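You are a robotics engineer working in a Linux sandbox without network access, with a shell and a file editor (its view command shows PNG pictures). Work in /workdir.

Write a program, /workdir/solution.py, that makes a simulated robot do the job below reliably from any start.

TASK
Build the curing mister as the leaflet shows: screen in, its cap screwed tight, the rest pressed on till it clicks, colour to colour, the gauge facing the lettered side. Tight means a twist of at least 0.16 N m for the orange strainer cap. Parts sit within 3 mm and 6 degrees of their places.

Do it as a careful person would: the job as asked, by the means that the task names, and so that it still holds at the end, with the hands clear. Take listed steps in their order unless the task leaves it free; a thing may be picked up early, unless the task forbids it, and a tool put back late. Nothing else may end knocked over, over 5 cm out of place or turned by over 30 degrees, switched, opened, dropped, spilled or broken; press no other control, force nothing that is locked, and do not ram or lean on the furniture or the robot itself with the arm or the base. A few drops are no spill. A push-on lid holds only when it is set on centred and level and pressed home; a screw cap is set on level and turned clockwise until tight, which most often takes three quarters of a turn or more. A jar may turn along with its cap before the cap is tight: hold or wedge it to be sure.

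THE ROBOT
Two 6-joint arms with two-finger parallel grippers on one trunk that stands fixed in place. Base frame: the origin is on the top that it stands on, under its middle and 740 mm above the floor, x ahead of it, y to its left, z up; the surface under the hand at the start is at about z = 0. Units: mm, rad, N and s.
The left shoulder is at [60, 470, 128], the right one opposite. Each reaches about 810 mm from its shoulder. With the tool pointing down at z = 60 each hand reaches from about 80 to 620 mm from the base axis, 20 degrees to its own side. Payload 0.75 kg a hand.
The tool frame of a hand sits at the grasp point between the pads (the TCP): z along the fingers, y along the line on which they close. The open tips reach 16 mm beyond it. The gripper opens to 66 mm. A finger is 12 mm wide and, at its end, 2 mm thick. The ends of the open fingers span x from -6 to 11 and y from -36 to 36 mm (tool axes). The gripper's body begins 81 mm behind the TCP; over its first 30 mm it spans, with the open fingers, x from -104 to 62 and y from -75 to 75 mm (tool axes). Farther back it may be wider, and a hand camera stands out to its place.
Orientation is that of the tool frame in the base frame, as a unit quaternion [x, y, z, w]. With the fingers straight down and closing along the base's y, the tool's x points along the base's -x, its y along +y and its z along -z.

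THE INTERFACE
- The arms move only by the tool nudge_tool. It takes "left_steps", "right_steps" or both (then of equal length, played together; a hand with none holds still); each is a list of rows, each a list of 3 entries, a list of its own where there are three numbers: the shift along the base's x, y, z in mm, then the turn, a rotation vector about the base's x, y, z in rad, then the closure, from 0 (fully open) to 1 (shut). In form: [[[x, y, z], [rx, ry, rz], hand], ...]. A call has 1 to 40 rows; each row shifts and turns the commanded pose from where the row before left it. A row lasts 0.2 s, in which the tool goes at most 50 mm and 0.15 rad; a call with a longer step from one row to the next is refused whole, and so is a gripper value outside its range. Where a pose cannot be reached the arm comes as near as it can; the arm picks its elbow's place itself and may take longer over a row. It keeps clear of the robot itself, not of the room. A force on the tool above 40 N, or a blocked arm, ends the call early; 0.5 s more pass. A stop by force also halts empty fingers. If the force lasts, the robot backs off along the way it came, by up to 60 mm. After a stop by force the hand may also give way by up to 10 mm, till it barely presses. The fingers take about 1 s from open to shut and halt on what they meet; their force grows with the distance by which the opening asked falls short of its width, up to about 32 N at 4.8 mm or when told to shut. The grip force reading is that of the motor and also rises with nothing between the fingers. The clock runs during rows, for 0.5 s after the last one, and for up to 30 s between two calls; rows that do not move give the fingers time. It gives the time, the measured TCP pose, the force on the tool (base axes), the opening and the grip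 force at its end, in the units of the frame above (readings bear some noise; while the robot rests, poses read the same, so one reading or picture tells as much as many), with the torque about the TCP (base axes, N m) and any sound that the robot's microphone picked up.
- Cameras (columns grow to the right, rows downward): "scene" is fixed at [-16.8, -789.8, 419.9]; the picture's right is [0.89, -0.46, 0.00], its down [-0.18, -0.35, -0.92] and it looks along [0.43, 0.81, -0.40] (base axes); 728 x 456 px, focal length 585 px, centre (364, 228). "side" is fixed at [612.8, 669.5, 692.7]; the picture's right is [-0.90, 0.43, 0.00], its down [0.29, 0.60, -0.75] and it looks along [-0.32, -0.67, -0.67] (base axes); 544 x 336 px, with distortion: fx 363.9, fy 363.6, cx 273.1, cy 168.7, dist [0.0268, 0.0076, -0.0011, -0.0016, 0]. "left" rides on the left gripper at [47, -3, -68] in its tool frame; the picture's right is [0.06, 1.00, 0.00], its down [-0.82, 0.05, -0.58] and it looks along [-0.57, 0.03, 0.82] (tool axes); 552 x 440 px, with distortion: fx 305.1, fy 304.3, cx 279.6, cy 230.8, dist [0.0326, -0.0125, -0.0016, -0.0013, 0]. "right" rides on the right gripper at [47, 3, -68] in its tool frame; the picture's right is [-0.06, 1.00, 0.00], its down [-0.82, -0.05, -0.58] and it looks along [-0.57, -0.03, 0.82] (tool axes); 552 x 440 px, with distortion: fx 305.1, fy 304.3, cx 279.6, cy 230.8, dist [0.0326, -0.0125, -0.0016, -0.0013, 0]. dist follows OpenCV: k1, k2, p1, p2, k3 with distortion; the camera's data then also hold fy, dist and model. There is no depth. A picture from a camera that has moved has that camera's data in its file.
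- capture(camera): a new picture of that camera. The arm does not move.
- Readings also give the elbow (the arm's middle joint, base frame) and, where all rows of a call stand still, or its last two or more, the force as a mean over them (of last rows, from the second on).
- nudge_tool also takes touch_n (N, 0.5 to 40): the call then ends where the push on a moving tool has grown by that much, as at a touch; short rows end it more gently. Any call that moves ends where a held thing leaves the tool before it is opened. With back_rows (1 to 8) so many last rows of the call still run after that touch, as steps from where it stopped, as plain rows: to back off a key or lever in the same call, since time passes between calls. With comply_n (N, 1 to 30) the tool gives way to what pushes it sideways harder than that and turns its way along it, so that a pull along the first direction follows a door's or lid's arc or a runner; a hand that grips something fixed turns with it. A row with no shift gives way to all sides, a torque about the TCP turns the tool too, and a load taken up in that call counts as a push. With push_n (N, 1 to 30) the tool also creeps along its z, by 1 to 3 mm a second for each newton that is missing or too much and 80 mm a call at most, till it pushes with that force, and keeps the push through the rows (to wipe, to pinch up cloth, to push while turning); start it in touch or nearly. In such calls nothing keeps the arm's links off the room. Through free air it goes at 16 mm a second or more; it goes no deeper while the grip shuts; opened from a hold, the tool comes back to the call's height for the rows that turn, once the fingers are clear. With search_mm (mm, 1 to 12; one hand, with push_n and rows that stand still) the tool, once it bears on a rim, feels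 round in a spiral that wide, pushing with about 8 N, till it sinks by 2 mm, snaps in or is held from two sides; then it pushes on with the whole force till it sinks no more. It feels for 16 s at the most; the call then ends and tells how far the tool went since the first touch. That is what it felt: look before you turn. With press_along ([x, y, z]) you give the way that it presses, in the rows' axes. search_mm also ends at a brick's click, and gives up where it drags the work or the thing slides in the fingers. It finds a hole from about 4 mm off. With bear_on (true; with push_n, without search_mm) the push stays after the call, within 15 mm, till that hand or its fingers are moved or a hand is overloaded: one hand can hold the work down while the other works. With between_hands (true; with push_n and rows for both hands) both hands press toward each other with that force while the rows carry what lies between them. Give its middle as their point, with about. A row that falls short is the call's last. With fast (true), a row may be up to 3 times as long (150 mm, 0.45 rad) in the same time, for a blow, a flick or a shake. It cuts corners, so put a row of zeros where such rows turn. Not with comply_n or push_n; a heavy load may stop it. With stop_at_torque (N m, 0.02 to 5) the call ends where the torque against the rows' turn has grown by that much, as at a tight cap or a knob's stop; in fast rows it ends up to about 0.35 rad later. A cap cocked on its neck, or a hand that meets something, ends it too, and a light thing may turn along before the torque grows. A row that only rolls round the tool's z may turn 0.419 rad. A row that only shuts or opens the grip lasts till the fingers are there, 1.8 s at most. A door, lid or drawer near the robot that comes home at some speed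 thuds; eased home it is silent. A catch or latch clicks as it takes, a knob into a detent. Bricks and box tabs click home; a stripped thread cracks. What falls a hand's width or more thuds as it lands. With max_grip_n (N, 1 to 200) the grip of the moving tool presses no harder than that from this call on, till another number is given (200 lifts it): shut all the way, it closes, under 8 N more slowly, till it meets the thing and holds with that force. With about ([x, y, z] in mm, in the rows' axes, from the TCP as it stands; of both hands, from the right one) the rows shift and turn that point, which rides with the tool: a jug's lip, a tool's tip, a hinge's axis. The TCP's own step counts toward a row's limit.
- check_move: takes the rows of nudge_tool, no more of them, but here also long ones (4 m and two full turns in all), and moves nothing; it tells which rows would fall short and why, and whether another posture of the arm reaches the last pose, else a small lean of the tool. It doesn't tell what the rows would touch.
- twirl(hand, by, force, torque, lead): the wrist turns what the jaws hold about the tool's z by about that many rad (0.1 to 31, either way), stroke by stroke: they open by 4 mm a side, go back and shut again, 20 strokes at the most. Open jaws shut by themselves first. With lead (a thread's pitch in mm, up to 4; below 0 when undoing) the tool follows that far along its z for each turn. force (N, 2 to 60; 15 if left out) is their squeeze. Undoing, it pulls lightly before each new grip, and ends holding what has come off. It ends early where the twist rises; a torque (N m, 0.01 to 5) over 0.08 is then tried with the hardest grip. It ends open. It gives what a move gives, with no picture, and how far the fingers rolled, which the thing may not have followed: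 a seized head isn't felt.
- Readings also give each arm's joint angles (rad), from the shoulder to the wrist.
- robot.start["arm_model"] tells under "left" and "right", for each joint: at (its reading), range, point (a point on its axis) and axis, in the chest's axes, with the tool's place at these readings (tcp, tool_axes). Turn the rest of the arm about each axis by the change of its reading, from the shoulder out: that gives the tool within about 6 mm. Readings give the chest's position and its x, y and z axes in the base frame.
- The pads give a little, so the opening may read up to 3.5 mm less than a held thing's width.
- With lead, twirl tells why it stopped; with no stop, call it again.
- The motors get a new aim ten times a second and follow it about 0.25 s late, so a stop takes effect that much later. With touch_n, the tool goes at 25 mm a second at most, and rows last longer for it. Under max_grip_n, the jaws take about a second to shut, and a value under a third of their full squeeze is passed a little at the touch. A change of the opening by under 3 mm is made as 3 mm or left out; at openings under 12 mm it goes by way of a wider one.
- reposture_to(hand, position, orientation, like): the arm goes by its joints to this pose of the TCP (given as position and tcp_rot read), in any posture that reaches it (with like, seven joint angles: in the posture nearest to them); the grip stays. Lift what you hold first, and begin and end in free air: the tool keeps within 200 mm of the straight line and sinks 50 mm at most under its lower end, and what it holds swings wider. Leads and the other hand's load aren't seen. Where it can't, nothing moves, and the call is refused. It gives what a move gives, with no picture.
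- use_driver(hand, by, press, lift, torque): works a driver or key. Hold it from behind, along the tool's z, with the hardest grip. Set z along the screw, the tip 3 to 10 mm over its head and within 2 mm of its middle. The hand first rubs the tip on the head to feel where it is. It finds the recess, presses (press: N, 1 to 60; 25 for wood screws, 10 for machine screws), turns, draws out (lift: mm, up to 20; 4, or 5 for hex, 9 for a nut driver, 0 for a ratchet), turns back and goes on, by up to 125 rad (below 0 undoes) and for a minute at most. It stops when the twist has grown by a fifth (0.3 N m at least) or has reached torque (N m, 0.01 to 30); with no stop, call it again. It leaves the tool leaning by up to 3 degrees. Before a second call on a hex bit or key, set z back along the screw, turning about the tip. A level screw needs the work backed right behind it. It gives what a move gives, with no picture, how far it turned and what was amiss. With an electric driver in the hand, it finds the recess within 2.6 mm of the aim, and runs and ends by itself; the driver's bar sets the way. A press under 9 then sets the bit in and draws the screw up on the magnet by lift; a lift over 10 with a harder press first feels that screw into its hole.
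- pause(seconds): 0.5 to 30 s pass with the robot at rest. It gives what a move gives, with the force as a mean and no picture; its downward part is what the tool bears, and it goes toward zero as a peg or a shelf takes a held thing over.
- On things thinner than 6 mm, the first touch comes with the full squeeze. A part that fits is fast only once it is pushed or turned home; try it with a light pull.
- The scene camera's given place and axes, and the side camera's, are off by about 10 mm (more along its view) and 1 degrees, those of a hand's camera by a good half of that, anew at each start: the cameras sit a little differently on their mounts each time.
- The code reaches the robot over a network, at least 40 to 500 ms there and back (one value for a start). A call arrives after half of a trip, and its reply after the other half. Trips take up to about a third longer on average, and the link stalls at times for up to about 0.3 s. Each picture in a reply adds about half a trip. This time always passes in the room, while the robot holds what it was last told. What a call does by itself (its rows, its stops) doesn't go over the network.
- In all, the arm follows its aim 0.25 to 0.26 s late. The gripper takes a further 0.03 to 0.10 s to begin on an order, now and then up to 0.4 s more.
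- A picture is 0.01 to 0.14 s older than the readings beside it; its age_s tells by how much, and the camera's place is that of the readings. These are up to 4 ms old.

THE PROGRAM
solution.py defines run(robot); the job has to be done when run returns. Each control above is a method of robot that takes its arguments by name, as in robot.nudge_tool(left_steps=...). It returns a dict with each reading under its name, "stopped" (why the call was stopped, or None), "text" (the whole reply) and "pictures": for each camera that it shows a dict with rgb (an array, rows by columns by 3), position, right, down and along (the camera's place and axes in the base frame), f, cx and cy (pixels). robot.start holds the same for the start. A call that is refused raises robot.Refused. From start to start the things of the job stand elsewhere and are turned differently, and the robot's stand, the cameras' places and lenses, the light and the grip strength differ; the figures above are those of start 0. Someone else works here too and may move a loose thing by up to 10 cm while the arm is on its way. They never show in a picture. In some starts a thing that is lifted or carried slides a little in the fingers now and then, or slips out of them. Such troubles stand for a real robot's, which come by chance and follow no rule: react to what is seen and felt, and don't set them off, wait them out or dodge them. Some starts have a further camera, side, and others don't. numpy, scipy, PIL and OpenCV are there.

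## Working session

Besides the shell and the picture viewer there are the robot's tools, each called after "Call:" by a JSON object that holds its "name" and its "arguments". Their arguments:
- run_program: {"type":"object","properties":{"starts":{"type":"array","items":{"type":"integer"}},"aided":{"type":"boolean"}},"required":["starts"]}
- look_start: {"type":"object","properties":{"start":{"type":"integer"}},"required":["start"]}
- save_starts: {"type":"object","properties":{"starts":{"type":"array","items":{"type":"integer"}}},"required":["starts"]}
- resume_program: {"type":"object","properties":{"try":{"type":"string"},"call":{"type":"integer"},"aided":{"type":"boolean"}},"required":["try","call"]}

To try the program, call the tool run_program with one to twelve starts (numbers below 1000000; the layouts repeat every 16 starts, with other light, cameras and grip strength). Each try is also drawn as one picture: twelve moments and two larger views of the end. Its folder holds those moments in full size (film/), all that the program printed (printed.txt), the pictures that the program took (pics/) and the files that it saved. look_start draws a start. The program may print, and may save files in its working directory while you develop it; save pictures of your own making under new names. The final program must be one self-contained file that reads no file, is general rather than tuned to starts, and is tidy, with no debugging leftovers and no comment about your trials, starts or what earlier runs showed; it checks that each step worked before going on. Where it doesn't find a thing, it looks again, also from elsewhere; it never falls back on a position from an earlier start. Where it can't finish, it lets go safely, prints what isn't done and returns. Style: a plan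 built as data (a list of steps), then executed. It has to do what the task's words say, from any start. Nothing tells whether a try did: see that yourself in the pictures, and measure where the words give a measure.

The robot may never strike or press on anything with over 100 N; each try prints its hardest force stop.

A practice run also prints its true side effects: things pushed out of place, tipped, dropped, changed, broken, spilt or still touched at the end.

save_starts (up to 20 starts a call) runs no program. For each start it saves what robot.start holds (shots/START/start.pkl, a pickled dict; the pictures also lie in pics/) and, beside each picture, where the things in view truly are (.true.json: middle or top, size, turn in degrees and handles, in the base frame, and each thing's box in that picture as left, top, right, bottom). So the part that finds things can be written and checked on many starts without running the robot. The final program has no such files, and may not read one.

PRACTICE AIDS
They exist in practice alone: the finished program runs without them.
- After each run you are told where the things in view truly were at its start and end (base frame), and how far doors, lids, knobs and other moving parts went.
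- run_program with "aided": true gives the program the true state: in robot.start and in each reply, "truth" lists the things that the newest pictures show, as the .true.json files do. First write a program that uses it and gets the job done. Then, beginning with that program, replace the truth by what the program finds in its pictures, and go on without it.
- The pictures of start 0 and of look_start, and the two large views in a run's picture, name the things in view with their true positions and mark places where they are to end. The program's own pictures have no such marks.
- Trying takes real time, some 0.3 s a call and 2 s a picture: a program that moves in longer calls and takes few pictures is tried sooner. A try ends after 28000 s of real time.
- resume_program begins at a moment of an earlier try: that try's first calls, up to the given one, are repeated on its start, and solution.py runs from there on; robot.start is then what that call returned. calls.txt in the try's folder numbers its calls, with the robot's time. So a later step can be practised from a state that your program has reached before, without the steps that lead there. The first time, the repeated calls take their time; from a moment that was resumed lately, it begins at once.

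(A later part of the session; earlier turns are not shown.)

```bash
cd /workdir; cat src/35_vision.py src/38_room.py
```

```text
COLOUR_LOW, COLOUR_STEP, COLOUR_CELLS = np.array([-1.1, -1.8, -2.0]), np.array([0.025, 0.025, 0.125]), (104, 104, 30)


def colour_cells(features):
    cells = ((features - COLOUR_LOW.astype(np.float32)) / COLOUR_STEP.astype(np.float32)).astype(np.int32)
    return np.ravel_multi_index(np.moveaxis(cells, -1, 0), COLOUR_CELLS, mode="clip").astype(np.int32)


def colour_tables():
    """Per colour cell: how common it is, and the evidence for each material. The last cell is 'unseen'."""
    grid = COLOUR_LOW + COLOUR_STEP * (np.indices(COLOUR_CELLS).reshape(3, -1).T + 0.5)
    density = np.zeros((len(grid), len(MATERIALS)), np.float32)
    for material, weight, mean, (aa, ba, bb, ca, cb, cc) in COLOURS:
        root = np.array([[aa, 0, 0], [ba, bb, 0], [ca, cb, cc]])
        distance = norm((grid - mean) @ np.linalg.inv(root).T) ** 2
        density[:, MATERIALS.index(material)] += weight / (aa * bb * cc) * (1 + distance / 12) ** -7.5
    shares = np.where(np.isin(MATERIALS, ["other", "wood"]), 1, 0.02).astype(np.float32)
    overall = density @ shares + 0.01
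    evidence = np.clip(np.log(density / (overall[:, None] - density * (shares == 1)) + 1e-9) / 2, -1, 1)
    return np.log(overall), np.pad(evidence, ((0, 1), (0, 0)))


COMMONNESS, EVIDENCE = colour_tables()
UNSEEN = len(COMMONNESS)


class View:
    """An undistorted hand-camera picture, with the camera's pose and the fingers that block it."""

    def __init__(self, picture):
        size, distortion = picture["rgb"].shape[1::-1], np.array(picture.get("dist", np.zeros(5)), float)
        lens = np.array([[picture["f"], 0, picture["cx"]], [0, picture.get("fy", picture["f"]), picture["cy"]], [0, 0, 1]])
        ideal = cv2.getOptimalNewCameraMatrix(lens, distortion, size, 0)[0]
        self.size, self.focal, self.centre = np.array(size), ideal.diagonal()[:2], ideal[:2, 2]
        maps = cv2.initUndistortRectifyMap(lens, distortion, None, ideal, size, cv2.CV_32FC1)
        self.rgb = cv2.remap(picture["rgb"].astype(np.float32), *maps, cv2.INTER_LINEAR, borderMode=cv2.BORDER_REPLICATE)
        left, _, right = np.linalg.svd(np.c_[picture["right"], picture["down"], picture["along"]])
        self.reported = self.camera = frame(left @ right, picture["position"])
        self.blockers = []

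    def pixels(self, points):
        """Where points given in the camera's frame appear."""
        return points[..., :2] / np.maximum(points[..., 2:], 1) * self.focal + self.centre

    def rays(self, pixels):
        return unit(np.concatenate([(pixels - self.centre) / self.focal, np.ones(pixels.shape[:-1] + (1,))], -1))

    def shows(self, pixels, margin=6):
        return ((pixels > margin) & (pixels < self.size - 1 - margin)).all(-1)

    def sample(self, pixels):
        return cv2.remap(self.rgb, pixels.astype(np.float32), None, cv2.INTER_LINEAR, borderMode=cv2.BORDER_REPLICATE)

    def silhouette(self, scene, grow):
        """Mask of the pixels covered by [(shape, pose in the camera's frame)]."""
        mask = np.zeros(self.rgb.shape[:2], np.uint8)
        for shape, pose in scene:
            for corners in shape.convex_pieces:
                points = apply(pose, corners)
                if points[:, 2].max() > 10:
                    pixels = np.clip(self.pixels(points), -9000, 9000).round().astype(np.int32)
                    cv2.fillConvexPoly(mask, cv2.convexHull(pixels), 1)
        return cv2.dilate(mask, np.ones((2 * grow + 1,) * 2, np.uint8)) > 0

    @cached_property
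    def hidden(self):
        """Mask of the fingers and the picture's border."""
        return self.silhouette(self.blockers, 3) | np.pad(np.zeros(self.size[::-1] - 2, bool), 1, constant_values=True)

    def colours(self, span):
        """Each pixel's two log colour ratios, and its log brightness against surroundings about `span` mm wide."""
        rgb = cv2.GaussianBlur(self.rgb, (0, 0), 0.7) + np.float32(10)
        grey = rgb.mean(2)
        small = np.where(self.hidden, np.median(grey[~self.hidden]), grey)[2::4, 2::4].clip(0, 255).astype(np.uint8)
        window = int(np.clip(span / 8 * self.focal[0] / max(self.camera[2, 3], 1), 2, 48)) * 2 + 1
        around = cv2.resize(cv2.medianBlur(small, window).astype(np.float32), grey.shape[::-1])
        return np.log(np.dstack([rgb[..., 0] / rgb[..., 1], rgb[..., 2] / rgb[..., 1], grey / around]))

    @cached_property
    def colour_cast(self):
        some = self.colours(130)[::11, ::11][~self.hidden[::11, ::11]]
        casts = np.stack(np.meshgrid(*[np.arange(-7, 8) * 0.02] * 2, [0.0]), -1).reshape(-1, 1, 3)
        fits = COMMONNESS[colour_cells(some - casts)].mean(1) - (norm(casts[:, 0]) / 0.2) ** 2
        return casts[fits.argmax(), 0].astype(np.float32)

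    @cached_property
    def cells(self):
        return np.where(self.hidden, UNSEEN, colour_cells(self.colours(130) - self.colour_cast))

    @cached_property
    def fine_cells(self):
        """Like cells, with small contrasts within a short way brought out."""
        features = self.colours(30) - self.colour_cast
        features[..., 2] = np.clip(3 * features[..., 2], -0.6, 0.6)
        return np.where(self.hidden, UNSEEN, colour_cells(features))

    def cells_at(self, pixels, cells=None):
        column, row = np.moveaxis(np.clip(pixels + 0.5, 0, self.size - 1).astype(np.int32), -1, 0)
        return (self.cells if cells is None else cells)[row, column]


def agreement(shape, poses, view, cells=None):
    """For each pose: the seen area of the shape (mm^2) and that area weighted by colour evidence."""
    points, normals, areas, materials = shape.skin
    poses = inv(view.camera) @ poses
    points, normals = apply(poses, points), rotate(poses, normals)
    seen = view.cells_at(view.pixels(points), cells)
    areas = areas * np.maximum(-(points * normals).sum(-1) / norm(points), 0) * (seen != UNSEEN)
    return areas.sum(-1), (areas * EVIDENCE[seen, materials]).sum(-1)


def visible_edges(view, scene):
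    """Edge points of scene[0] that part two materials: points, outward image normals, inner material."""
    shape, pose = scene[0]
    points, ways = shape.outline(inv(pose)[:3, 3])
    placed = apply(pose, points)
    keep = view.shows(view.pixels(placed)) & (placed[:, 2] > 15)
    points, placed, pixels = points[keep], placed[keep], view.pixels(placed[keep])
    normals = unit(view.pixels(placed + 0.1 * rotate(pose, ways[keep])) - pixels)[:, ::-1] * [1, -1]
    rays = view.rays(np.vstack([pixels + normals * offset for offset in (0, -0.4, 0.4, -2, 2)]))
    depth, material, item = (values.reshape(5, -1) for values in cast(scene, rays))
    keep = ((depth[0] > norm(placed) - 0.5) & (material[1] != material[2])
            & (material[1] == material[3]) & (material[2] == material[4]))
    flip = (item[1] != 0) & (item[2] == 0)
    normals[flip] *= -1
    return points[keep], normals[keep], np.where(flip, material[2], material[1])[keep]


def find_edges(view, pixels, normals, inner, reach):
    """Offset along each normal to the likeliest edge, and its weight."""
    offsets = np.arange(-reach - 2.5, reach + 2.51, 0.5)
    line = pixels[:, None] + normals[:, None] * offsets[:, None]
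    profile = sum(view.sample(line + side * normals[:, None, ::-1] * [1, -1]) for side in (-1, 0, 1)) / 3
    logs = np.log(profile + 12)
    logs -= 0.7 * logs.mean(2, keepdims=True)
    strength, contrast = norm(profile[:, 7:-3] - profile[:, 3:-7]), norm(logs[:, 7:-3] - logs[:, 3:-7])
    evidence = EVIDENCE[view.cells_at(line), inner[:, None]]
    peaks = np.zeros(strength.shape, bool)
    peaks[:, 1:-1] = (strength[:, 1:-1] >= strength[:, 2:]) & (strength[:, 1:-1] > strength[:, :-2])
    offsets = offsets[5:-5]
    score = (peaks * np.minimum(contrast, 0.3) * np.exp(-0.5 * (offsets / reach) ** 2)
             * np.exp(0.5 * (evidence[:, :-10] - evidence[:, 10:])))
    rows, best = np.arange(len(pixels)), np.clip(score.argmax(1), 1, len(offsets) - 2)
    before, top, after = (strength[rows, best + step] for step in (-1, 0, 1))
    fine = np.clip(0.5 * (before - after) / (before - 2 * top + after - 1e-9), -1, 1)
    return offsets[best] + 0.5 * fine, (score[rows, best] > 0.04) * np.minimum(top / 20, 1)


def edge_rows(view, points, normals, pivot):
    """How far each edge point moves along its normal (px) per step about the pivot; all in the camera's frame."""
    scaled = normals * view.focal / points[:, 2:]
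    rows = np.c_[scaled, -(scaled * points[:, :2]).sum(1) / points[:, 2]]
    return np.c_[rows, np.cross(points - pivot, rows)]


def stiffness(spread, axes=np.eye(4)):
    """Information matrix of a pose from its spreads (3 in mm, 3 in degrees) along the given axes."""
    both = np.kron(np.eye(2), axes[:3, :3])
    return both @ np.diag((np.array(spread) * [1, 1, 1, DEG, DEG, DEG]) ** -2.0) @ both.T


@dataclass
class Fit:
    pose: np.ndarray
    information: np.ndarray
    support: float
    count: int


def fit_edges(shape, pose, views, prior, others=(), reaches=(5, 3, 2), anchor=None, play=0.01):
    """Refines a pose on the edges in the views.

    The prior ties it to the anchor, the others may hide it, and each view may be off by `play` pixels.
    """
    anchor, slips = pose if anchor is None else anchor, np.zeros(2 * len(views))
    ties = np.diag(np.r_[np.zeros(6), np.full(len(slips), play ** -2.0)])
    ties[:6, :6] = prior
    for reach in reaches:
        matches = []
        for index, view in enumerate(views):
            to_camera = inv(view.camera)
            scene = [(thing, to_camera @ place) for thing, place in [(shape, pose), *others]] + view.blockers
            points, normals, inner = visible_edges(view, scene)
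            if len(points):
                pixels = view.pixels(apply(scene[0][1], points)) + slips[2 * index:][:2]
                offsets, weights = find_edges(view, pixels, normals, inner, reach)
                matches.append((view, points, normals, np.kron(np.eye(len(views))[index], normals),
                                pixels + normals * offsets[:, None], weights))
        if not matches:
            return Fit(pose, np.zeros((6, 6)), 0.0, 0)
        weights = np.concatenate([match[-1] for match in matches])
        for _ in range(4):
            rows, misses = [], []
            for view, points, normals, slip_rows, found, _ in matches:
                seen = inv(view.camera) @ pose
                placed = apply(seen, points)
                own_rows = edge_rows(view, placed, normals, seen[:3, 3]).reshape(-1, 3) @ view.camera[:3, :3].T
                rows.append(np.hstack([own_rows.reshape(-1, 6), slip_rows]))
                misses.append(((found - view.pixels(placed)) * normals).sum(1) - slip_rows @ slips)
            rows, misses = np.vstack(rows), np.concatenate(misses)
            weighted = rows.T * weights / (1 + (misses / max(0.5, reach / 4)) ** 2)
            step = np.linalg.solve(weighted @ rows + ties, weighted @ misses + ties @ np.r_[between(pose, anchor), -slips])
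            pose, slips = moved(pose, step[:6]), slips + step[6:]
    return Fit(pose, (weighted @ rows)[:6, :6], np.mean((weights > 0.4) & (abs(misses) < 1)), len(misses))


def finger_edges(view, tool, width):
    """The fingers' outline: points in the tool frame, their pixels and outward image normals."""
    points, ways = finger_outline(width)
    pixels = view.pixels(apply(tool, points))
    return points, pixels, unit(view.pixels(apply(tool, points + 0.1 * ways)) - pixels)[..., ::-1] * [1, -1]


def fit_mount(views, widths, mount):
    """The camera's pose in the tool frame, from the dark fingers' outlines; None if they aren't found."""
    start = inv(mount)
    grid = np.stack(np.meshgrid(np.arange(-18, 19, 2), np.arange(-18, 19, 2), np.arange(-27, 28, 3)), -1).reshape(-1, 3)
    tools, scores = shift(*grid.T) @ start, 0
    for view, width in zip(views, widths):
        _, pixels, normals = finger_edges(view, tools, width)
        inside, outside = (view.sample(pixels + side * normals).mean(2) for side in (-5, 5))
        scores += (np.clip(np.log((outside + 8) / (inside + 8)), 0, 0.7) * (inside < 80) * view.shows(pixels)).sum(1)
    tool, prior = tools[scores.argmax()], stiffness((4, 4, 7, 0.7, 0.7, 0.7))
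    for reach in (9, 6, 4, 3, 2, 2):
        lines = []
        for view, width in zip(views, widths):
            points, pixels, normals = finger_edges(view, tool, width)
            offsets = np.arange(-reach - 1, reach + 1.01, 0.25)
            grey = view.sample(pixels[:, None] + normals[:, None] * offsets[:, None]).mean(2)
            rise = (grey[:, 8:] - grey[:, :-8]) * (grey[:, :-8] < grey.min(1, keepdims=True) * 2 + 40)
            keep = view.shows(pixels, 8) & (rise.max(1) > 10)
            found = pixels + normals * offsets[4:-4][rise.argmax(1), None]
            lines.append((view, points[keep], normals[keep], found[keep]))
        for _ in range(6):
            rows = np.vstack([edge_rows(view, apply(tool, points), normals, tool[:3, 3]) for view, points, normals, _ in lines])
            misses = np.concatenate([((found - view.pixels(apply(tool, points))) * normals).sum(1)
                                     for view, points, normals, found in lines])
            weighted = rows.T / (max(0.4, reach / 5) ** 2 + misses ** 2)
            tool = moved(tool, np.linalg.solve(weighted @ rows + prior, weighted @ misses + prior @ between(tool, start)))
    return inv(tool) if np.sum(abs(misses) < 0.7) > 70 * len(views) else None
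# ---------------------------------------------------------------- the room, as obstacles

TABLE_USED = 570.0  # To either side of the robot; beyond it lie other people's things.


def solid(pose, half, radius=0.0):
    """A box with these half sizes, widened in x and y by a radius; without width that is a cylinder."""
    return np.r_[inv(pose)[:3].ravel(), half, radius]


def frame_along(axis, position):
    across = unit(np.cross([0.3, 0.5, 0.81], axis))
    return frame(np.c_[across, np.cross(axis, across), axis], position)


def cylinders(shape, pose):
    """Solids that enclose the shape's cones."""
    return [solid(pose @ frame_along(piece[3:6], piece[:3] + piece[3:6] * piece[6] / 2), (0, 0, piece[6] / 2), piece[7:9].max())
            for piece in shape.cones]


def distances(solids, points):
    """Signed distance from each point to each solid."""
    solids = solids.astype(np.float32)
    x, y, z = (abs(points.astype(np.float32) @ solids[:, 4 * i:4 * i + 3].T + solids[:, 4 * i + 3]) - solids[:, 12 + i]
               for i in range(3))
    across = np.hypot(np.maximum(x, 0), np.maximum(y, 0)) + np.minimum(np.maximum(x, y), 0) - solids[:, 15]
    return np.hypot(np.maximum(across, 0), np.maximum(z, 0)) + np.minimum(np.maximum(across, z), 0)


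def clearance(solids, centres, radii, enough=30.0):
    """For each set of spheres, its distance from the solids, counted up to `enough`."""
    solids, least = np.array(solids), np.full(len(centres), enough)
    for group in np.array_split(np.arange(len(radii)), -(-len(radii) // 8)):
        points = centres[:, group]
        middle = points.mean(1)
        extent = (norm(points - middle[:, None]) + radii[group]).max(1)
        near = distances(solids, middle) < (extent + least)[:, None]
        for index in np.nonzero(near.any(0))[0]:
            rows = near[:, index]
            gaps = distances(solids[index:index + 1], points[rows].reshape(-1, 3)).reshape(-1, len(group)) - radii[group]
            least[rows] = np.minimum(least[rows], gaps.min(1))
    return least


def gripper_spheres(width):
    """Rows of centre and radius in the tool frame: the fingers, and the rest with some margin."""
    fingers, rest = [], [(53, 0, -82, 15), (38, 0, -97, 15), (20, 0, -85, 17), (-20, 0, -85, 17), (-7, 0, -120, 40),
                         (-7, 0, -155, 42), (0, 0, -195, 44), (0, 0, -225, 42), (-50, 0, -122, 21)]
    for side in (-1, 1):
        for back in (1.2, 5, 10, 17, 26, 37, 50):
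            radius = min(10, 1 + 0.22 * back)
            fingers += [(x, side * (width / 2 + PAD_SLOPE * back + radius), FINGER_TIP - back, radius)
                        for x in np.linspace(-2.5 - 0.365 * back + 0.7 * radius, 7.4 + 0.22 * back - 0.7 * radius, 3)]
        rest += [(x, side * (width / 2 + 18), -62, 16) for x in (-13, 12)] + [(-97, side * 10, -122, 21), (-75, side * 10, -110, 21)]
        rest += [(x, side * y, -85, 19) for x in (-8, 8) for y in (14, 39, 64)]
    return np.array(fingers), np.array(rest, float)


def foot_room(side, joints):
    """About how far the hand is from the zone around the arm's foot that the robot keeps it out of."""
    foot, spheres = shift(*shoulder(side)[:2]), np.array([(0, 0, -29, 49), (0, 0, -90, 76), (-100, 0, -115, 20)], float)
    return clearance([solid(foot, (0, 0, 45), 110), solid(foot, (0, 0, 134), 24)],
                     apply(forward(side, joints), spheres[:, :3]), spheres[:, 3], 100.0)


def shape_spheres(shape, pose):
    """Spheres that roughly fill the shape."""
    rows = []
    for piece in shape.cones:
        radius, length = piece[7:9].max(), piece[6]
        inset = min(0.6 * radius, length / 2)
        for height in np.linspace(inset, length - inset, int((length - 2 * inset) / radius + 1.9)) if length > 5 else ():
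            rows.append([*apply(pose, piece[:3] + piece[3:6] * height), radius])
    return np.array(rows)


class Room:
    """What is known of the things on the table."""

    def __init__(self, calibration):
        self.calibration, self.parts = calibration, make_parts()
        self.board, self.assembly = None, block_shape()

    @property
    def block(self):
        return self.calibration.block

    def seat(self, part, block=None):
        return (self.block if block is None else block) @ shift(*part.seat)

    def on_spigot(self, part, pose):
        """Whether the part, at this pose, only needs pressing down."""
        miss = between(self.seat(part), pose)
        askew = tilt_of(pose) if part.round else norm(miss[3:])
        return part.ledge > 0 and norm(miss[:2]) < 3 and miss[2] < part.entry - 2 and askew < 6 * DEG

    def set_fitted(self, part, fitted):
        part.fitted, part.pose = fitted, None
        self.assembly = block_shape([other for other in self.parts.values() if other.fitted])

    @contextmanager
    def apart(self, part, height):
        """Treats a part on the block as a thing of its own for a while, this high over its seat."""
        self.set_fitted(part, False)
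        part.pose = self.seat(part) @ shift(z=height)
        try:
            yield
        finally:
            self.set_fitted(part, True)

    def loose(self, but=None):
        return [part for part in self.parts.values() if part.pose is not None and part is not but]

    def unseen_risers(self):
        return [part for part in self.parts.values() if part.pose is None and part.length > 70 and not (part.fitted or part.held)]

    def scene(self, near, but=None):
        """The things that can hide what is at a point."""
        return [(self.assembly, self.block)] * bool(norm(self.block[:3, 3] - near) < 300) + [
            (part.shape, part.pose) for part in self.loose(but) if norm(part.middle() - near) < 60 + part.length]

    def floors(self):
        board = [] if self.board is None else [solid(self.board @ shift(z=-BOARD_TOP), (*BOARD_HALF, BOARD_TOP))]
        return [solid(shift(z=-50), (3000, 3000, 50))] + board

    def things(self, but=None):
        """The robot's fixed parts and all that has been found, with room for what has not."""
        found = [solid(shift(z=50), (0, 0, 55), 55), solid(shift(-20, 20, 400), (0, 0, 400), 65)]
        for side in SIDES.values():
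            foot = shift(*shoulder(side)[:2])
            found += [solid(foot, (0, 0, 22), 108), solid(foot, (0, 0, 330), 66),
                      solid(shift(y=side * (TABLE_USED + 540)), (2000, 500, 100))]
        if self.board is None:
            return found + [solid(shift(450), (350, 600, 140)), solid(shift(700), (130, 400, 310))]
        leaflet = self.board @ shift(180, 0, -BOARD_TOP) @ turn(Y, 30 * DEG) @ shift(40, 0, 150)
        found += [solid(leaflet, (43, 218, 165)), solid(self.board @ shift(450), (70, 2000, 2000)),
                  solid(self.block @ shift(z=-13), (*BLOCK_HALF, 13))]
        unseen = [part.length for part in self.unseen_risers()]
        found += [solid(self.board @ shift(*peg), (0, 0, max(unseen + [12])), 5 + 6 * bool(unseen)) for peg in PEGS]
        return found + cylinders(self.assembly, self.block) + [
            piece for part in self.loose(but) for piece in cylinders(part.shape, part.pose)]

    def beyond_board(self, points):
        """How far the points are outside the board's outline; negative inside."""
        return (abs(apply(inv(self.board), points)[..., :2]) - BOARD_HALF).max(-1)

    def beyond_block(self, points):
        return (abs(apply(inv(self.block), points)[..., :2]) - BLOCK_HALF).max(-1)

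    def ground(self, points, margin=0.0):
        return np.where(self.beyond_block(points) < 0, BLOCK_TOP, BOARD_TOP * (self.beyond_board(points) < margin))

    def gap(self, part, poses, margin=0.0):
        """How far the part hovers over what it would rest on, with the board taken as larger by the margin."""
        cones = part.shape.cones
        ends = apply(poses, np.vstack([cones[:, :3] + cones[:, 3:6] * cones[:, 6:7] * share for share in (0, 0.5, 1)]))
        radii = np.r_[cones[:, 7], cones[:, 7:9].mean(1), cones[:, 8]]
        slants = np.tile(norm(rotate(poses, cones[:, 3:6])[..., :2]), 3)
        return (ends[..., 2] - radii * slants - self.ground(ends, margin)).min(-1)

    def in_work_area(self, points):
        """True around the board, off the robot's feet and the leaflet."""
        x, y = np.moveaxis(apply(inv(self.board), points)[..., :2], -1, 0)
        feet = np.minimum(*[norm(points[..., :2] - shoulder(side)[:2]) for side in SIDES.values()])
        return ((self.beyond_board(points) < 190) & (feet > 105) & (norm(points[..., :2]) > 50)
                & (abs(points[..., 1]) < TABLE_USED) & ~((x > 182) & (abs(y) < 212)))
```

```bash
cd /workdir; cat src/40_search.py src/45_calibration.py
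```

```text
# ---------------------------------------------------------------- finding things in pictures

EDGE_DOUBT = 7.0  # This near to the board's edge, a part may rest on either level.


def resting_poses(part, states):
    """Poses from rows of: middle x, y, z, heading, tilt, roll."""
    x, y, z, yaw, tilt, roll = states.T
    return shift(x, y, z) @ turn(Z, yaw) @ turn(Y, tilt) @ turn(Z, roll) @ shift(z=-part.length / 2)


def level_poses(states):
    return shift(*states.T[:3]) @ turn(Z, states[:, 3])


def colour_patches(view, cells, material, smallest, largest):
    """Pixel lists of the connected patches of a material's colour whose area (mm^2) is plausible."""
    evidence = EVIDENCE[cells, MATERIALS.index(material)]
    mask = cv2.morphologyEx((evidence > 0.3).astype(np.uint8), cv2.MORPH_OPEN, np.ones((3, 3), np.uint8))
    count, labels, stats, centres = cv2.connectedComponentsWithStats(mask)
    falls = -rotate(view.camera, view.rays(centres))[:, 2]
    areas = stats[:, cv2.CC_STAT_AREA] * ((view.camera[2, 3] - 25) / np.maximum(falls, 0.01) / view.focal[0]) ** 2
    return [np.argwhere(labels[top:top + height, left:left + width] == label)[:, ::-1] + [left, top]
            for label, (left, top, width, height, _) in enumerate(stats)
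            if label and falls[label] > 0.3 and smallest < areas[label] < largest]


def lay_over(view, patch, shape, material, poses):
    """The x and y shifts that put the material, or a piece of it, roughly onto the patch."""
    points, _, _, materials = shape.skin
    pieces = shape.cones[shape.cones[:, 9] == MATERIALS.index(material)]
    centres = np.vstack([pieces[:, :3] + pieces[:, 3:6] * pieces[:, 6:7] / 2, points[materials == MATERIALS.index(material)].mean(0)])
    points = apply(poses, RANDOM.choice(centres, len(poses))[:, None])[:, 0]
    share = RANDOM.random((len(poses), 1)) ** 2
    rays = rotate(view.camera, view.rays(share * RANDOM.choice(patch, len(poses)) + (1 - share) * patch.mean(0)))
    eye = view.camera[:3, 3]
    return (eye + rays * ((points[:, 2] - eye[2]) / rays[:, 2])[:, None] - points)[:, :2]


def climb(states, score, jitter, apart, keep, least=3, tries=30):
    """Random local search; returns the best few states that differ by more than `apart`."""
    for spread in (1.0, 0.6, 0.35, 0.2, 0.0):
        scores, best = np.concatenate([score(states[first:first + 400]) for first in range(0, len(states), 400)]), []
        while len(best) < keep and np.isfinite(scores).any():
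            best.append(states[scores.argmax()])
            steps = states - best[-1]
            steps[:, 3:] = wrap(steps[:, 3:])
            scores[(abs(steps) < apart).all(1)] = -np.inf
        states = np.repeat(best, tries, axis=0)
        states = np.vstack([best, states + RANDOM.normal(size=states.shape) * jitter * spread])
        keep = max(least, keep - 1)
    return np.array(best)


def search_block(shape, view, others, last_pose):
    """The best fit of the block anywhere in the view."""
    seeds, guesses = [], [last_pose]
    for patch in sorted(colour_patches(view, view.cells, "block", 1500, 1e5), key=len)[-3:]:
        states = np.c_[np.zeros((300, 2)), np.full(300, BLOCK_TOP), RANDOM.uniform(-np.pi, np.pi, 300)]
        states[:, :2] = lay_over(view, patch, shape, "block", level_poses(states))
        seeds.append(states)
    if seeds:
        best = climb(np.vstack(seeds), lambda states: agreement(shape, level_poses(states), view)[1],
                     [14, 14, 0, 0.12], [25, 25, 1, 0.4], keep=7)
        guesses += [pose @ turn(Z, angle) for pose in level_poses(best) for angle in (0, np.pi)]
    return max((fit_edges(shape, guess, [view], stiffness((15, 15, 15, 4, 4, 4)), others, (12, 8, 5, 3, 2, 2))
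                for guess in guesses), key=lambda fit: fit.support ** 2 * np.sqrt(fit.count))


def search_board(views, block, assembly):
    """The fit of the board that lies under the block, with its pegs on the far side."""
    def wood_within(states):
        return np.array([wood @ (abs(apply(inv(pose), points)[:, :2]) < BOARD_HALF).all(1) for pose in level_poses(states)])

    points = block[:3, 3] * [1, 1, 0] + RANDOM.uniform([-350, -650, BOARD_TOP], [350, 650, BOARD_TOP], (15000, 3))
    cells = [view.cells_at(view.pixels(apply(inv(view.camera), points)), without(view, [(assembly, block)], 3)) for view in views]
    wood = EVIDENCE[cells, MATERIALS.index("wood")].sum(0).clip(-1, 1)
    states = np.r_[block[:2, 3], BOARD_TOP, 0] + RANDOM.uniform(-1, 1, (150, 4)) * [120, 200, 0, 0.1]
    for spread in (1.0, 0.3):
        states = climb(states, wood_within, spread * np.array([25, 40, 0, 0.05]), [5, 5, 1, 0.02], keep=3, least=1)
    return fit_edges(BOARD, level_poses(states)[0], views, stiffness((20, 20, 0.01, 0.001, 0.001, 3)), [(assembly, block)], (12, 8, 5))


def without(view, scene, grow, cells=None):
    """The view's colour cells, less those that the scene explains."""
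    mask = view.silhouette([(shape, inv(view.camera) @ pose) for shape, pose in scene], grow)
    return np.where(mask, UNSEEN, view.cells if cells is None else cells)


def halo(part, poses, view, cells):
    """Evidence for the part's colour just outside of it, which speaks for a larger thing."""
    points, normals, areas, materials = (values[::2] for values in part.shape.skin)
    poses = inv(view.camera) @ poses
    points, normals = apply(poses, points + 3.5 * normals), rotate(poses, normals)
    sideways = abs((points * normals).sum(-1)) < 0.3 * norm(points)
    evidence = EVIDENCE[view.cells_at(view.pixels(points), cells), materials]
    return (2 * areas * sideways * np.maximum(evidence, 0)).sum(-1)


def search_part(room, part, views, masked, allowed, effort):
    """For each way of resting, the poses that match the colours best; `allowed` vets the middle's place."""
    def score(states):
        poses, total = resting_poses(part, states), np.zeros(len(states))
        for view, cells in zip(views, masked):
            shown = view.shows(view.pixels(apply(inv(view.camera), states[:, :3])), -20)
            if shown.any():
                total[shown] += agreement(part.shape, poses[shown], view, cells)[1] - halo(part, poses[shown], view, cells)
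        gaps = np.clip(0, room.gap(part, poses, EDGE_DOUBT), room.gap(part, poses, -EDGE_DOUBT))
        return np.where(allowed(states[:, :3]), total - 0.1 * abs(total) * (gaps / 4) ** 2, -1e9)

    def seeds(tilt, count):
        found, slope = [np.zeros((0, 6))], np.arctan(BOARD_TOP / part.length) * (tilt == part.lying)
        for view, colour, patch in patches:
            states = np.c_[np.zeros((count, 2)), np.full(count, 20.0), RANDOM.uniform(-np.pi, np.pi, count),
                           tilt + slope * RANDOM.choice([-1, 0, 0, 0, 1], count), RANDOM.choice([-90, 90], count) * DEG]
            margins = RANDOM.choice([-1, 1], (count, 1)) * EDGE_DOUBT
            for _ in range(2):
                states[:, :2] += lay_over(view, patch, part.shape, colour, resting_poses(part, states))
                states[:, 2] -= room.gap(part, resting_poses(part, states), margins) * RANDOM.choice([1, 1, 1, 0.5], count)
            found.append(states[allowed(states[:, :3])])
        return np.vstack(found)

    def nearly_allowed(view, patch):
        ray, eye = rotate(view.camera, view.rays(patch.mean(0))), view.camera[:3, 3]
        return allowed(eye + ray * (20 - eye[2]) / ray[2] + RANDOM.normal(size=(30, 3)) * [part.length / 3, part.length / 3, 0]).any()

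    patches = [(view, colour, patch) for view, cells in zip(views, masked) for colour in part.colours
               for patch in colour_patches(view, cells, colour, 40, 6000) if nearly_allowed(view, patch)]
    spin = 0 if part.round else 0.3
    stances = [(part.lying, 60, [4, 4, 2.5, 0.3, 0.1, 0], 6, 3), (0, 8 if part.round else 24, [4, 4, 2, spin, 0, 0], 3, 2)]
    stances += [(np.pi, 8, [4, 4, 2, 0, 0, 0], 2, 1)] * part.stands_on_head
    guesses = []
    for tilt, count, jitter, keep, least in stances:
        states, keep, least = seeds(tilt, count * effort), keep * effort, least * effort
        if tilt == 0 and len(states) and part.round:
            on_pegs = np.c_[apply(room.board, np.c_[PEGS, [part.length / 2] * len(PEGS)]), np.zeros((len(PEGS), 3))]
            states = np.vstack([states, on_pegs])
        if len(states):
            best = climb(states, score, jitter, [9, 9, 30, 0.9 if jitter[3] else 9, 0.7, 9 if part.round else 1], keep, least, 24)
            guesses += list(zip(score(best), resting_poses(part, best)))
    top = max([value for value, _ in guesses], default=0)
    return [pose for value, pose in guesses if value > min(0.4 * top, top - 300)]


def search_seat(room, part, views, masked):
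    """The poses that match the colours best for a part that is stuck on its seat, too high or askew."""
    def poses(states):
        x, y, z, pitch, roll, spin = states.T
        return room.seat(part) @ shift(x, y, z + part.entry / 2) @ turn(Y, pitch) @ turn(X, roll) @ turn(Z, spin)

    def score(states):
        total = sum(agreement(part.shape, poses(states), *pair)[1] - halo(part, poses(states), *pair) for pair in zip(views, masked))
        return total - 1e9 * (norm(states[:, :3] / [7, 7, 0.7 * part.entry]) > 1)

    spread = np.array([2, 2, part.entry / 3, 0.25, 0.25, 0 if part.round else 1])
    states = RANDOM.normal(size=(400, 6)) * spread
    upright = np.outer(np.linspace(-0.5, 0.5, 7), [0, 0, part.entry, 0, 0, 0])
    return [*poses(climb(states, score, spread / 3, [3, 3, 4, 0.15, 0.15, 0.3], keep=4, least=2)),
            poses(upright)[score(upright).argmax()]]


def turned_over(part, pose):
    return pose @ shift(z=part.length) @ turn(Y, np.pi)


def socket_shows(part, pose, views):
    """Positive where the end at the part's origin shows the sharp rim of a bore, negative where it is plainly closed."""
    angles = np.linspace(0, 2 * np.pi, 24, endpoint=False)
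    circles = (part.bore + np.linspace(-1.5, 1.5, 13))[:, None, None] * np.c_[np.cos(angles), np.sin(angles), np.zeros(24)]
    total = 0.0
    for view in views:
        seen = inv(view.camera) @ pose
        facing, pixels = unit(seen[:3, 3]) @ seen[:3, 2], view.pixels(apply(seen, circles))
        shown, greys = (view.cells_at(pixels) != UNSEEN).all(0), np.log(view.sample(pixels).mean(2) + 8)
        if facing > 0.3 and shown.sum() >= 12:
            total += (facing - 0.2) * min(np.percentile(abs(greys[6:] - greys[:-6]).max(0)[shown], 30) - 0.15, 0.2)
    return total


def dial_shows(part, pose, views):
    """Positive where the part's front shows the dark hub and needle of a dial, negative where it is plain."""
    x, z = np.mgrid[-9:10, -9:10]
    patch, total = DIAL_MIDDLE + np.dstack([x, 0 * x, z]), 0.0
    for view in views:
        seen = inv(view.camera) @ pose
        facing, pixels = unit(apply(seen, DIAL_MIDDLE)) @ seen[:3, 1], view.pixels(apply(seen, patch))
        if facing > 0.3 and (view.cells_at(pixels) != UNSEEN).all():
            marks = cv2.morphologyEx(np.log(view.sample(pixels)[..., 1] + 15), cv2.MORPH_BLACKHAT, np.ones((7, 7)))
            total += (facing - 0.2) * min(marks[3:-3, 3:-3].max() - 0.3, 0.25)
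    return total


def look_alike(part, pose):
    """The pose with the same outline, and the bore or the dial on the other side."""
    return turned_over(part, pose) if part.round else pose @ turn(Z, np.pi)


def right_way_round(part, pose, views):
    """Positive where the bore or the dial shows the pose to be right, negative where it speaks for the look-alike."""
    if part.round and not part.bore:
        return 0.0
    shows = socket_shows if part.round else dial_shows
    return shows(part, pose, views) - shows(part, look_alike(part, pose), views)


def resting_prior(part, pose):
    """How firmly a fit is tied to the pose in which the part rests."""
    if abs(pose[2, 2]) > 0.75:
        sway = 0.5 if abs(pose[2, 2]) > 0.998 else 4
        return stiffness((5, 5, 2, sway, sway, 0.5 if part.round else 30))
    return stiffness((5, 5, 2, 0.5, 4, 20), turn(Z, heading(pose[:, 2])))


def judge(room, part, guess, views, masked, reaches=(8, 5, 3, 2)):
    """How well the guess fits, from 0 to 1, once it is refined in the views that show it best; and its new pose."""
    seen = np.array([agreement(part.shape, guess, *pair) for pair in zip(views, masked)])
    worth = seen[:, 0] / norm(np.array([view.camera[:3, 3] for view in views]) - guess[:3, 3]) ** 2
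    chosen = [index for index in np.argsort(worth)[-3:] if worth[index] > 0.25 * worth.max()]
    fit = fit_edges(part.shape, guess, [views[index] for index in chosen], resting_prior(part, guess),
                    room.scene(guess[:3, 3], part), reaches, play=0.8 if len(chosen) > 1 else 0.01)
    area, colour = sum((np.array(agreement(part.shape, fit.pose, views[index], masked[index])) for index in chosen), np.zeros(2))
    return fit.support * min(1, fit.count / 40) * (0.7 + 0.3 * colour / max(area, 1)), fit.pose


def locate(room, parts, views, allowed, on_block=False, effort=1, hints=()):
    """The merit and pose of those parts that are found in the views, at places that allowed(part, points) admits.

    hints: pairs of a part and a pose in which it has been seen.
    """
    def candidates(part, cells):
        guesses = search_part(room, part, views, cells, lambda points: allowed(part, points), effort)
        guesses += [pose for other, pose in hints if other is part]
        if on_block and allowed(part, part.middle(room.seat(part))[None])[0]:
            guesses += search_seat(room, part, views, cells)
        return [judge(room, part, guess, views, cells) for guess in guesses]

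    def match(part):
        results = candidates(part, masked)
        if part.faint:
            results += candidates(part, [np.where(cells == UNSEEN, UNSEEN, view.fine_cells) for view, cells in zip(views, masked)])
        return max(results, key=lambda result: result[0], default=(0, None))

    known = [(Shape(room.assembly.cones) if on_block else room.assembly, room.block)]
    known += [(part.shape, part.pose) for part in room.loose() if part not in parts]
    masked = [without(view, known, 4) for view in views]
    matches, found = {part: match(part) for part in parts}, {}
    while matches:
        part = max(matches, key=lambda part: matches[part][0] + 0.002 * part.length)
        merit, pose = matches.pop(part)
        if merit > 0.4:
            if right_way_round(part, pose, views) + 0.02 * pose[2, 2] * bool(part.bore) < 0:
                pose = look_alike(part, pose)
            found[part] = merit, pose
            masked = [without(view, [(part.shape, pose)], 4, cells) for view, cells in zip(views, masked)]
            for other, (_, place) in matches.items():
                if place is not None and distances(np.array(cylinders(part.shape, pose)), other.middle(place)[None]).min() < 12:
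                    matches[other] = match(other)
    return found


def find_in_hand(part, grasp, view, others):
    """The fit of a held part, looked for around the pose in the tool frame that it should have."""
    def slid(states):
        x, _, z, pitch = states.T
        return view.tool @ shift(x + PAD[0], 0, z + PAD[2]) @ turn(Y, pitch) @ shift(*-PAD) @ grasp

    prior = stiffness((4, 0.6, 4, 1.5, 8, 1.5 if part.round else 3), view.tool)
    near = max((fit_edges(part.shape, view.tool @ grasp, [view], prior, others, reaches) for reaches in ((14, 9, 5, 3, 2, 2), (4, 3, 2, 2))),
               key=lambda fit: fit.support * min(1, fit.count / 40))
    fits = [near]
    if near.support < 0.7:
        states = RANDOM.normal(size=(400, 4)) * [5, 0, 5, 0.3]
        states[:100, :3] = 0
        best = climb(states, lambda states: agreement(part.shape, slid(states), view)[1] - halo(part, slid(states), view, None),
                     [2, 0, 2, 0.1], [4, 1, 4, 0.15], keep=4)
        fits += [fit_edges(part.shape, guess, [view], prior, others, (9, 5, 3, 2, 2)) for guess in slid(best)]
    return max(fits, key=lambda fit: fit.support * min(1, fit.count / 40) + 0.15 * (fit is near))
# ---------------------------------------------------------------- hand-eye calibration

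class Calibration:
    """A Kalman filter over each arm's joint offsets and tool offset, and the block's pose."""

    ARM = {"left": 0, "right": 12}
    BLOCK_AT = 24
    ARM_SPREAD = np.r_[[1.5 * DEG] * 6, [1.5] * 3, [0.3 * DEG] * 3]

    def __init__(self):
        self.state = np.zeros(30)
        self.covariance = np.diag(np.r_[self.ARM_SPREAD, self.ARM_SPREAD, np.ones(6)] ** 2)
        self.block_guess = np.eye(4)

    def _correction(self, hand, state):
        values = state[self.ARM[hand]:][:12]
        return values[:6], moved(np.eye(4), values[6:])

    def true_tool(self, hand, reading, state=None):
        """Where the fingers are when the tool's pose reads as given."""
        offsets, tool_offset = self._correction(hand, self.state if state is None else state)
        joints = inverse(SIDES[hand], reading)
        return forward(SIDES[hand], joints + offsets) @ inv(forward(SIDES[hand], joints)) @ reading @ tool_offset

    def tool_at(self, hand, joints):
        offsets, tool_offset = self._correction(hand, self.state)
        return forward(SIDES[hand], joints + offsets) @ tool_offset

    def joints_for(self, hand, tool):
        """The joint readings at which the fingers are at the given pose."""
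        offsets, tool_offset = self._correction(hand, self.state)
        return inverse(SIDES[hand], tool @ inv(tool_offset)) - offsets

    @property
    def block(self):
        return moved(self.block_guess, self.state[self.BLOCK_AT:])

    def restart_block(self, pose):
        self.block_guess = shift(pose[0, 3], pose[1, 3], BLOCK_TOP) @ turn(Z, heading(pose[:, 0]))
        self.state[self.BLOCK_AT:] = self.covariance[self.BLOCK_AT:] = self.covariance[:, self.BLOCK_AT:] = 0
        self.covariance[self.BLOCK_AT:, self.BLOCK_AT:] = np.diag([30, 30, 0.3, 0.05 * DEG, 0.05 * DEG, 10 * DEG]) ** 2

    def loosen_block(self):
        """Allows for the block having been nudged."""
        self.covariance[self.BLOCK_AT:, self.BLOCK_AT:] += np.diag([1, 1, 0, 0, 0, 0.4 * DEG]) ** 2

    def loosen_all(self):
        self.covariance += np.diag(np.r_[self.ARM_SPREAD / 4, self.ARM_SPREAD / 4, 3, 3, 0, 0, 0, DEG]) ** 2

    def observe(self, hand, reading, tool, fit):
        """Takes in a fit of the block made with the tool taken to be at `tool`; False if it is implausible."""
        in_tool = inv(tool) @ fit.pose

        def miss(state):
            return between(moved(self.block_guess, state[self.BLOCK_AT:]), self.true_tool(hand, reading, state) @ in_tool)

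        lever = np.eye(6)
        lever[:3, 3:] = np.cross(np.eye(3), fit.pose[:3, 3] - tool[:3, 3]).T
        noise = (1.5 * np.linalg.inv(fit.information + 1e-6 * np.eye(6))
                 + lever @ np.linalg.inv(stiffness((0.4, 0.4, 0.4, 0.15, 0.15, 0.15))) @ lever.T)
        state = self.state
        for _ in range(3):
            now = miss(state)
            slopes = np.array([miss(state + step) - now for step in 1e-5 * np.eye(30)]).T / 1e-5
            surprise = slopes @ (state - self.state) - now
            weight = np.linalg.inv(slopes @ self.covariance @ slopes.T + noise)
            gain = self.covariance @ slopes.T @ weight
            state = self.state + gain @ surprise
        if surprise @ weight @ surprise > 60:
            return False
        self.state, self.covariance = state, self.covariance - gain @ slopes @ self.covariance
        return True
```

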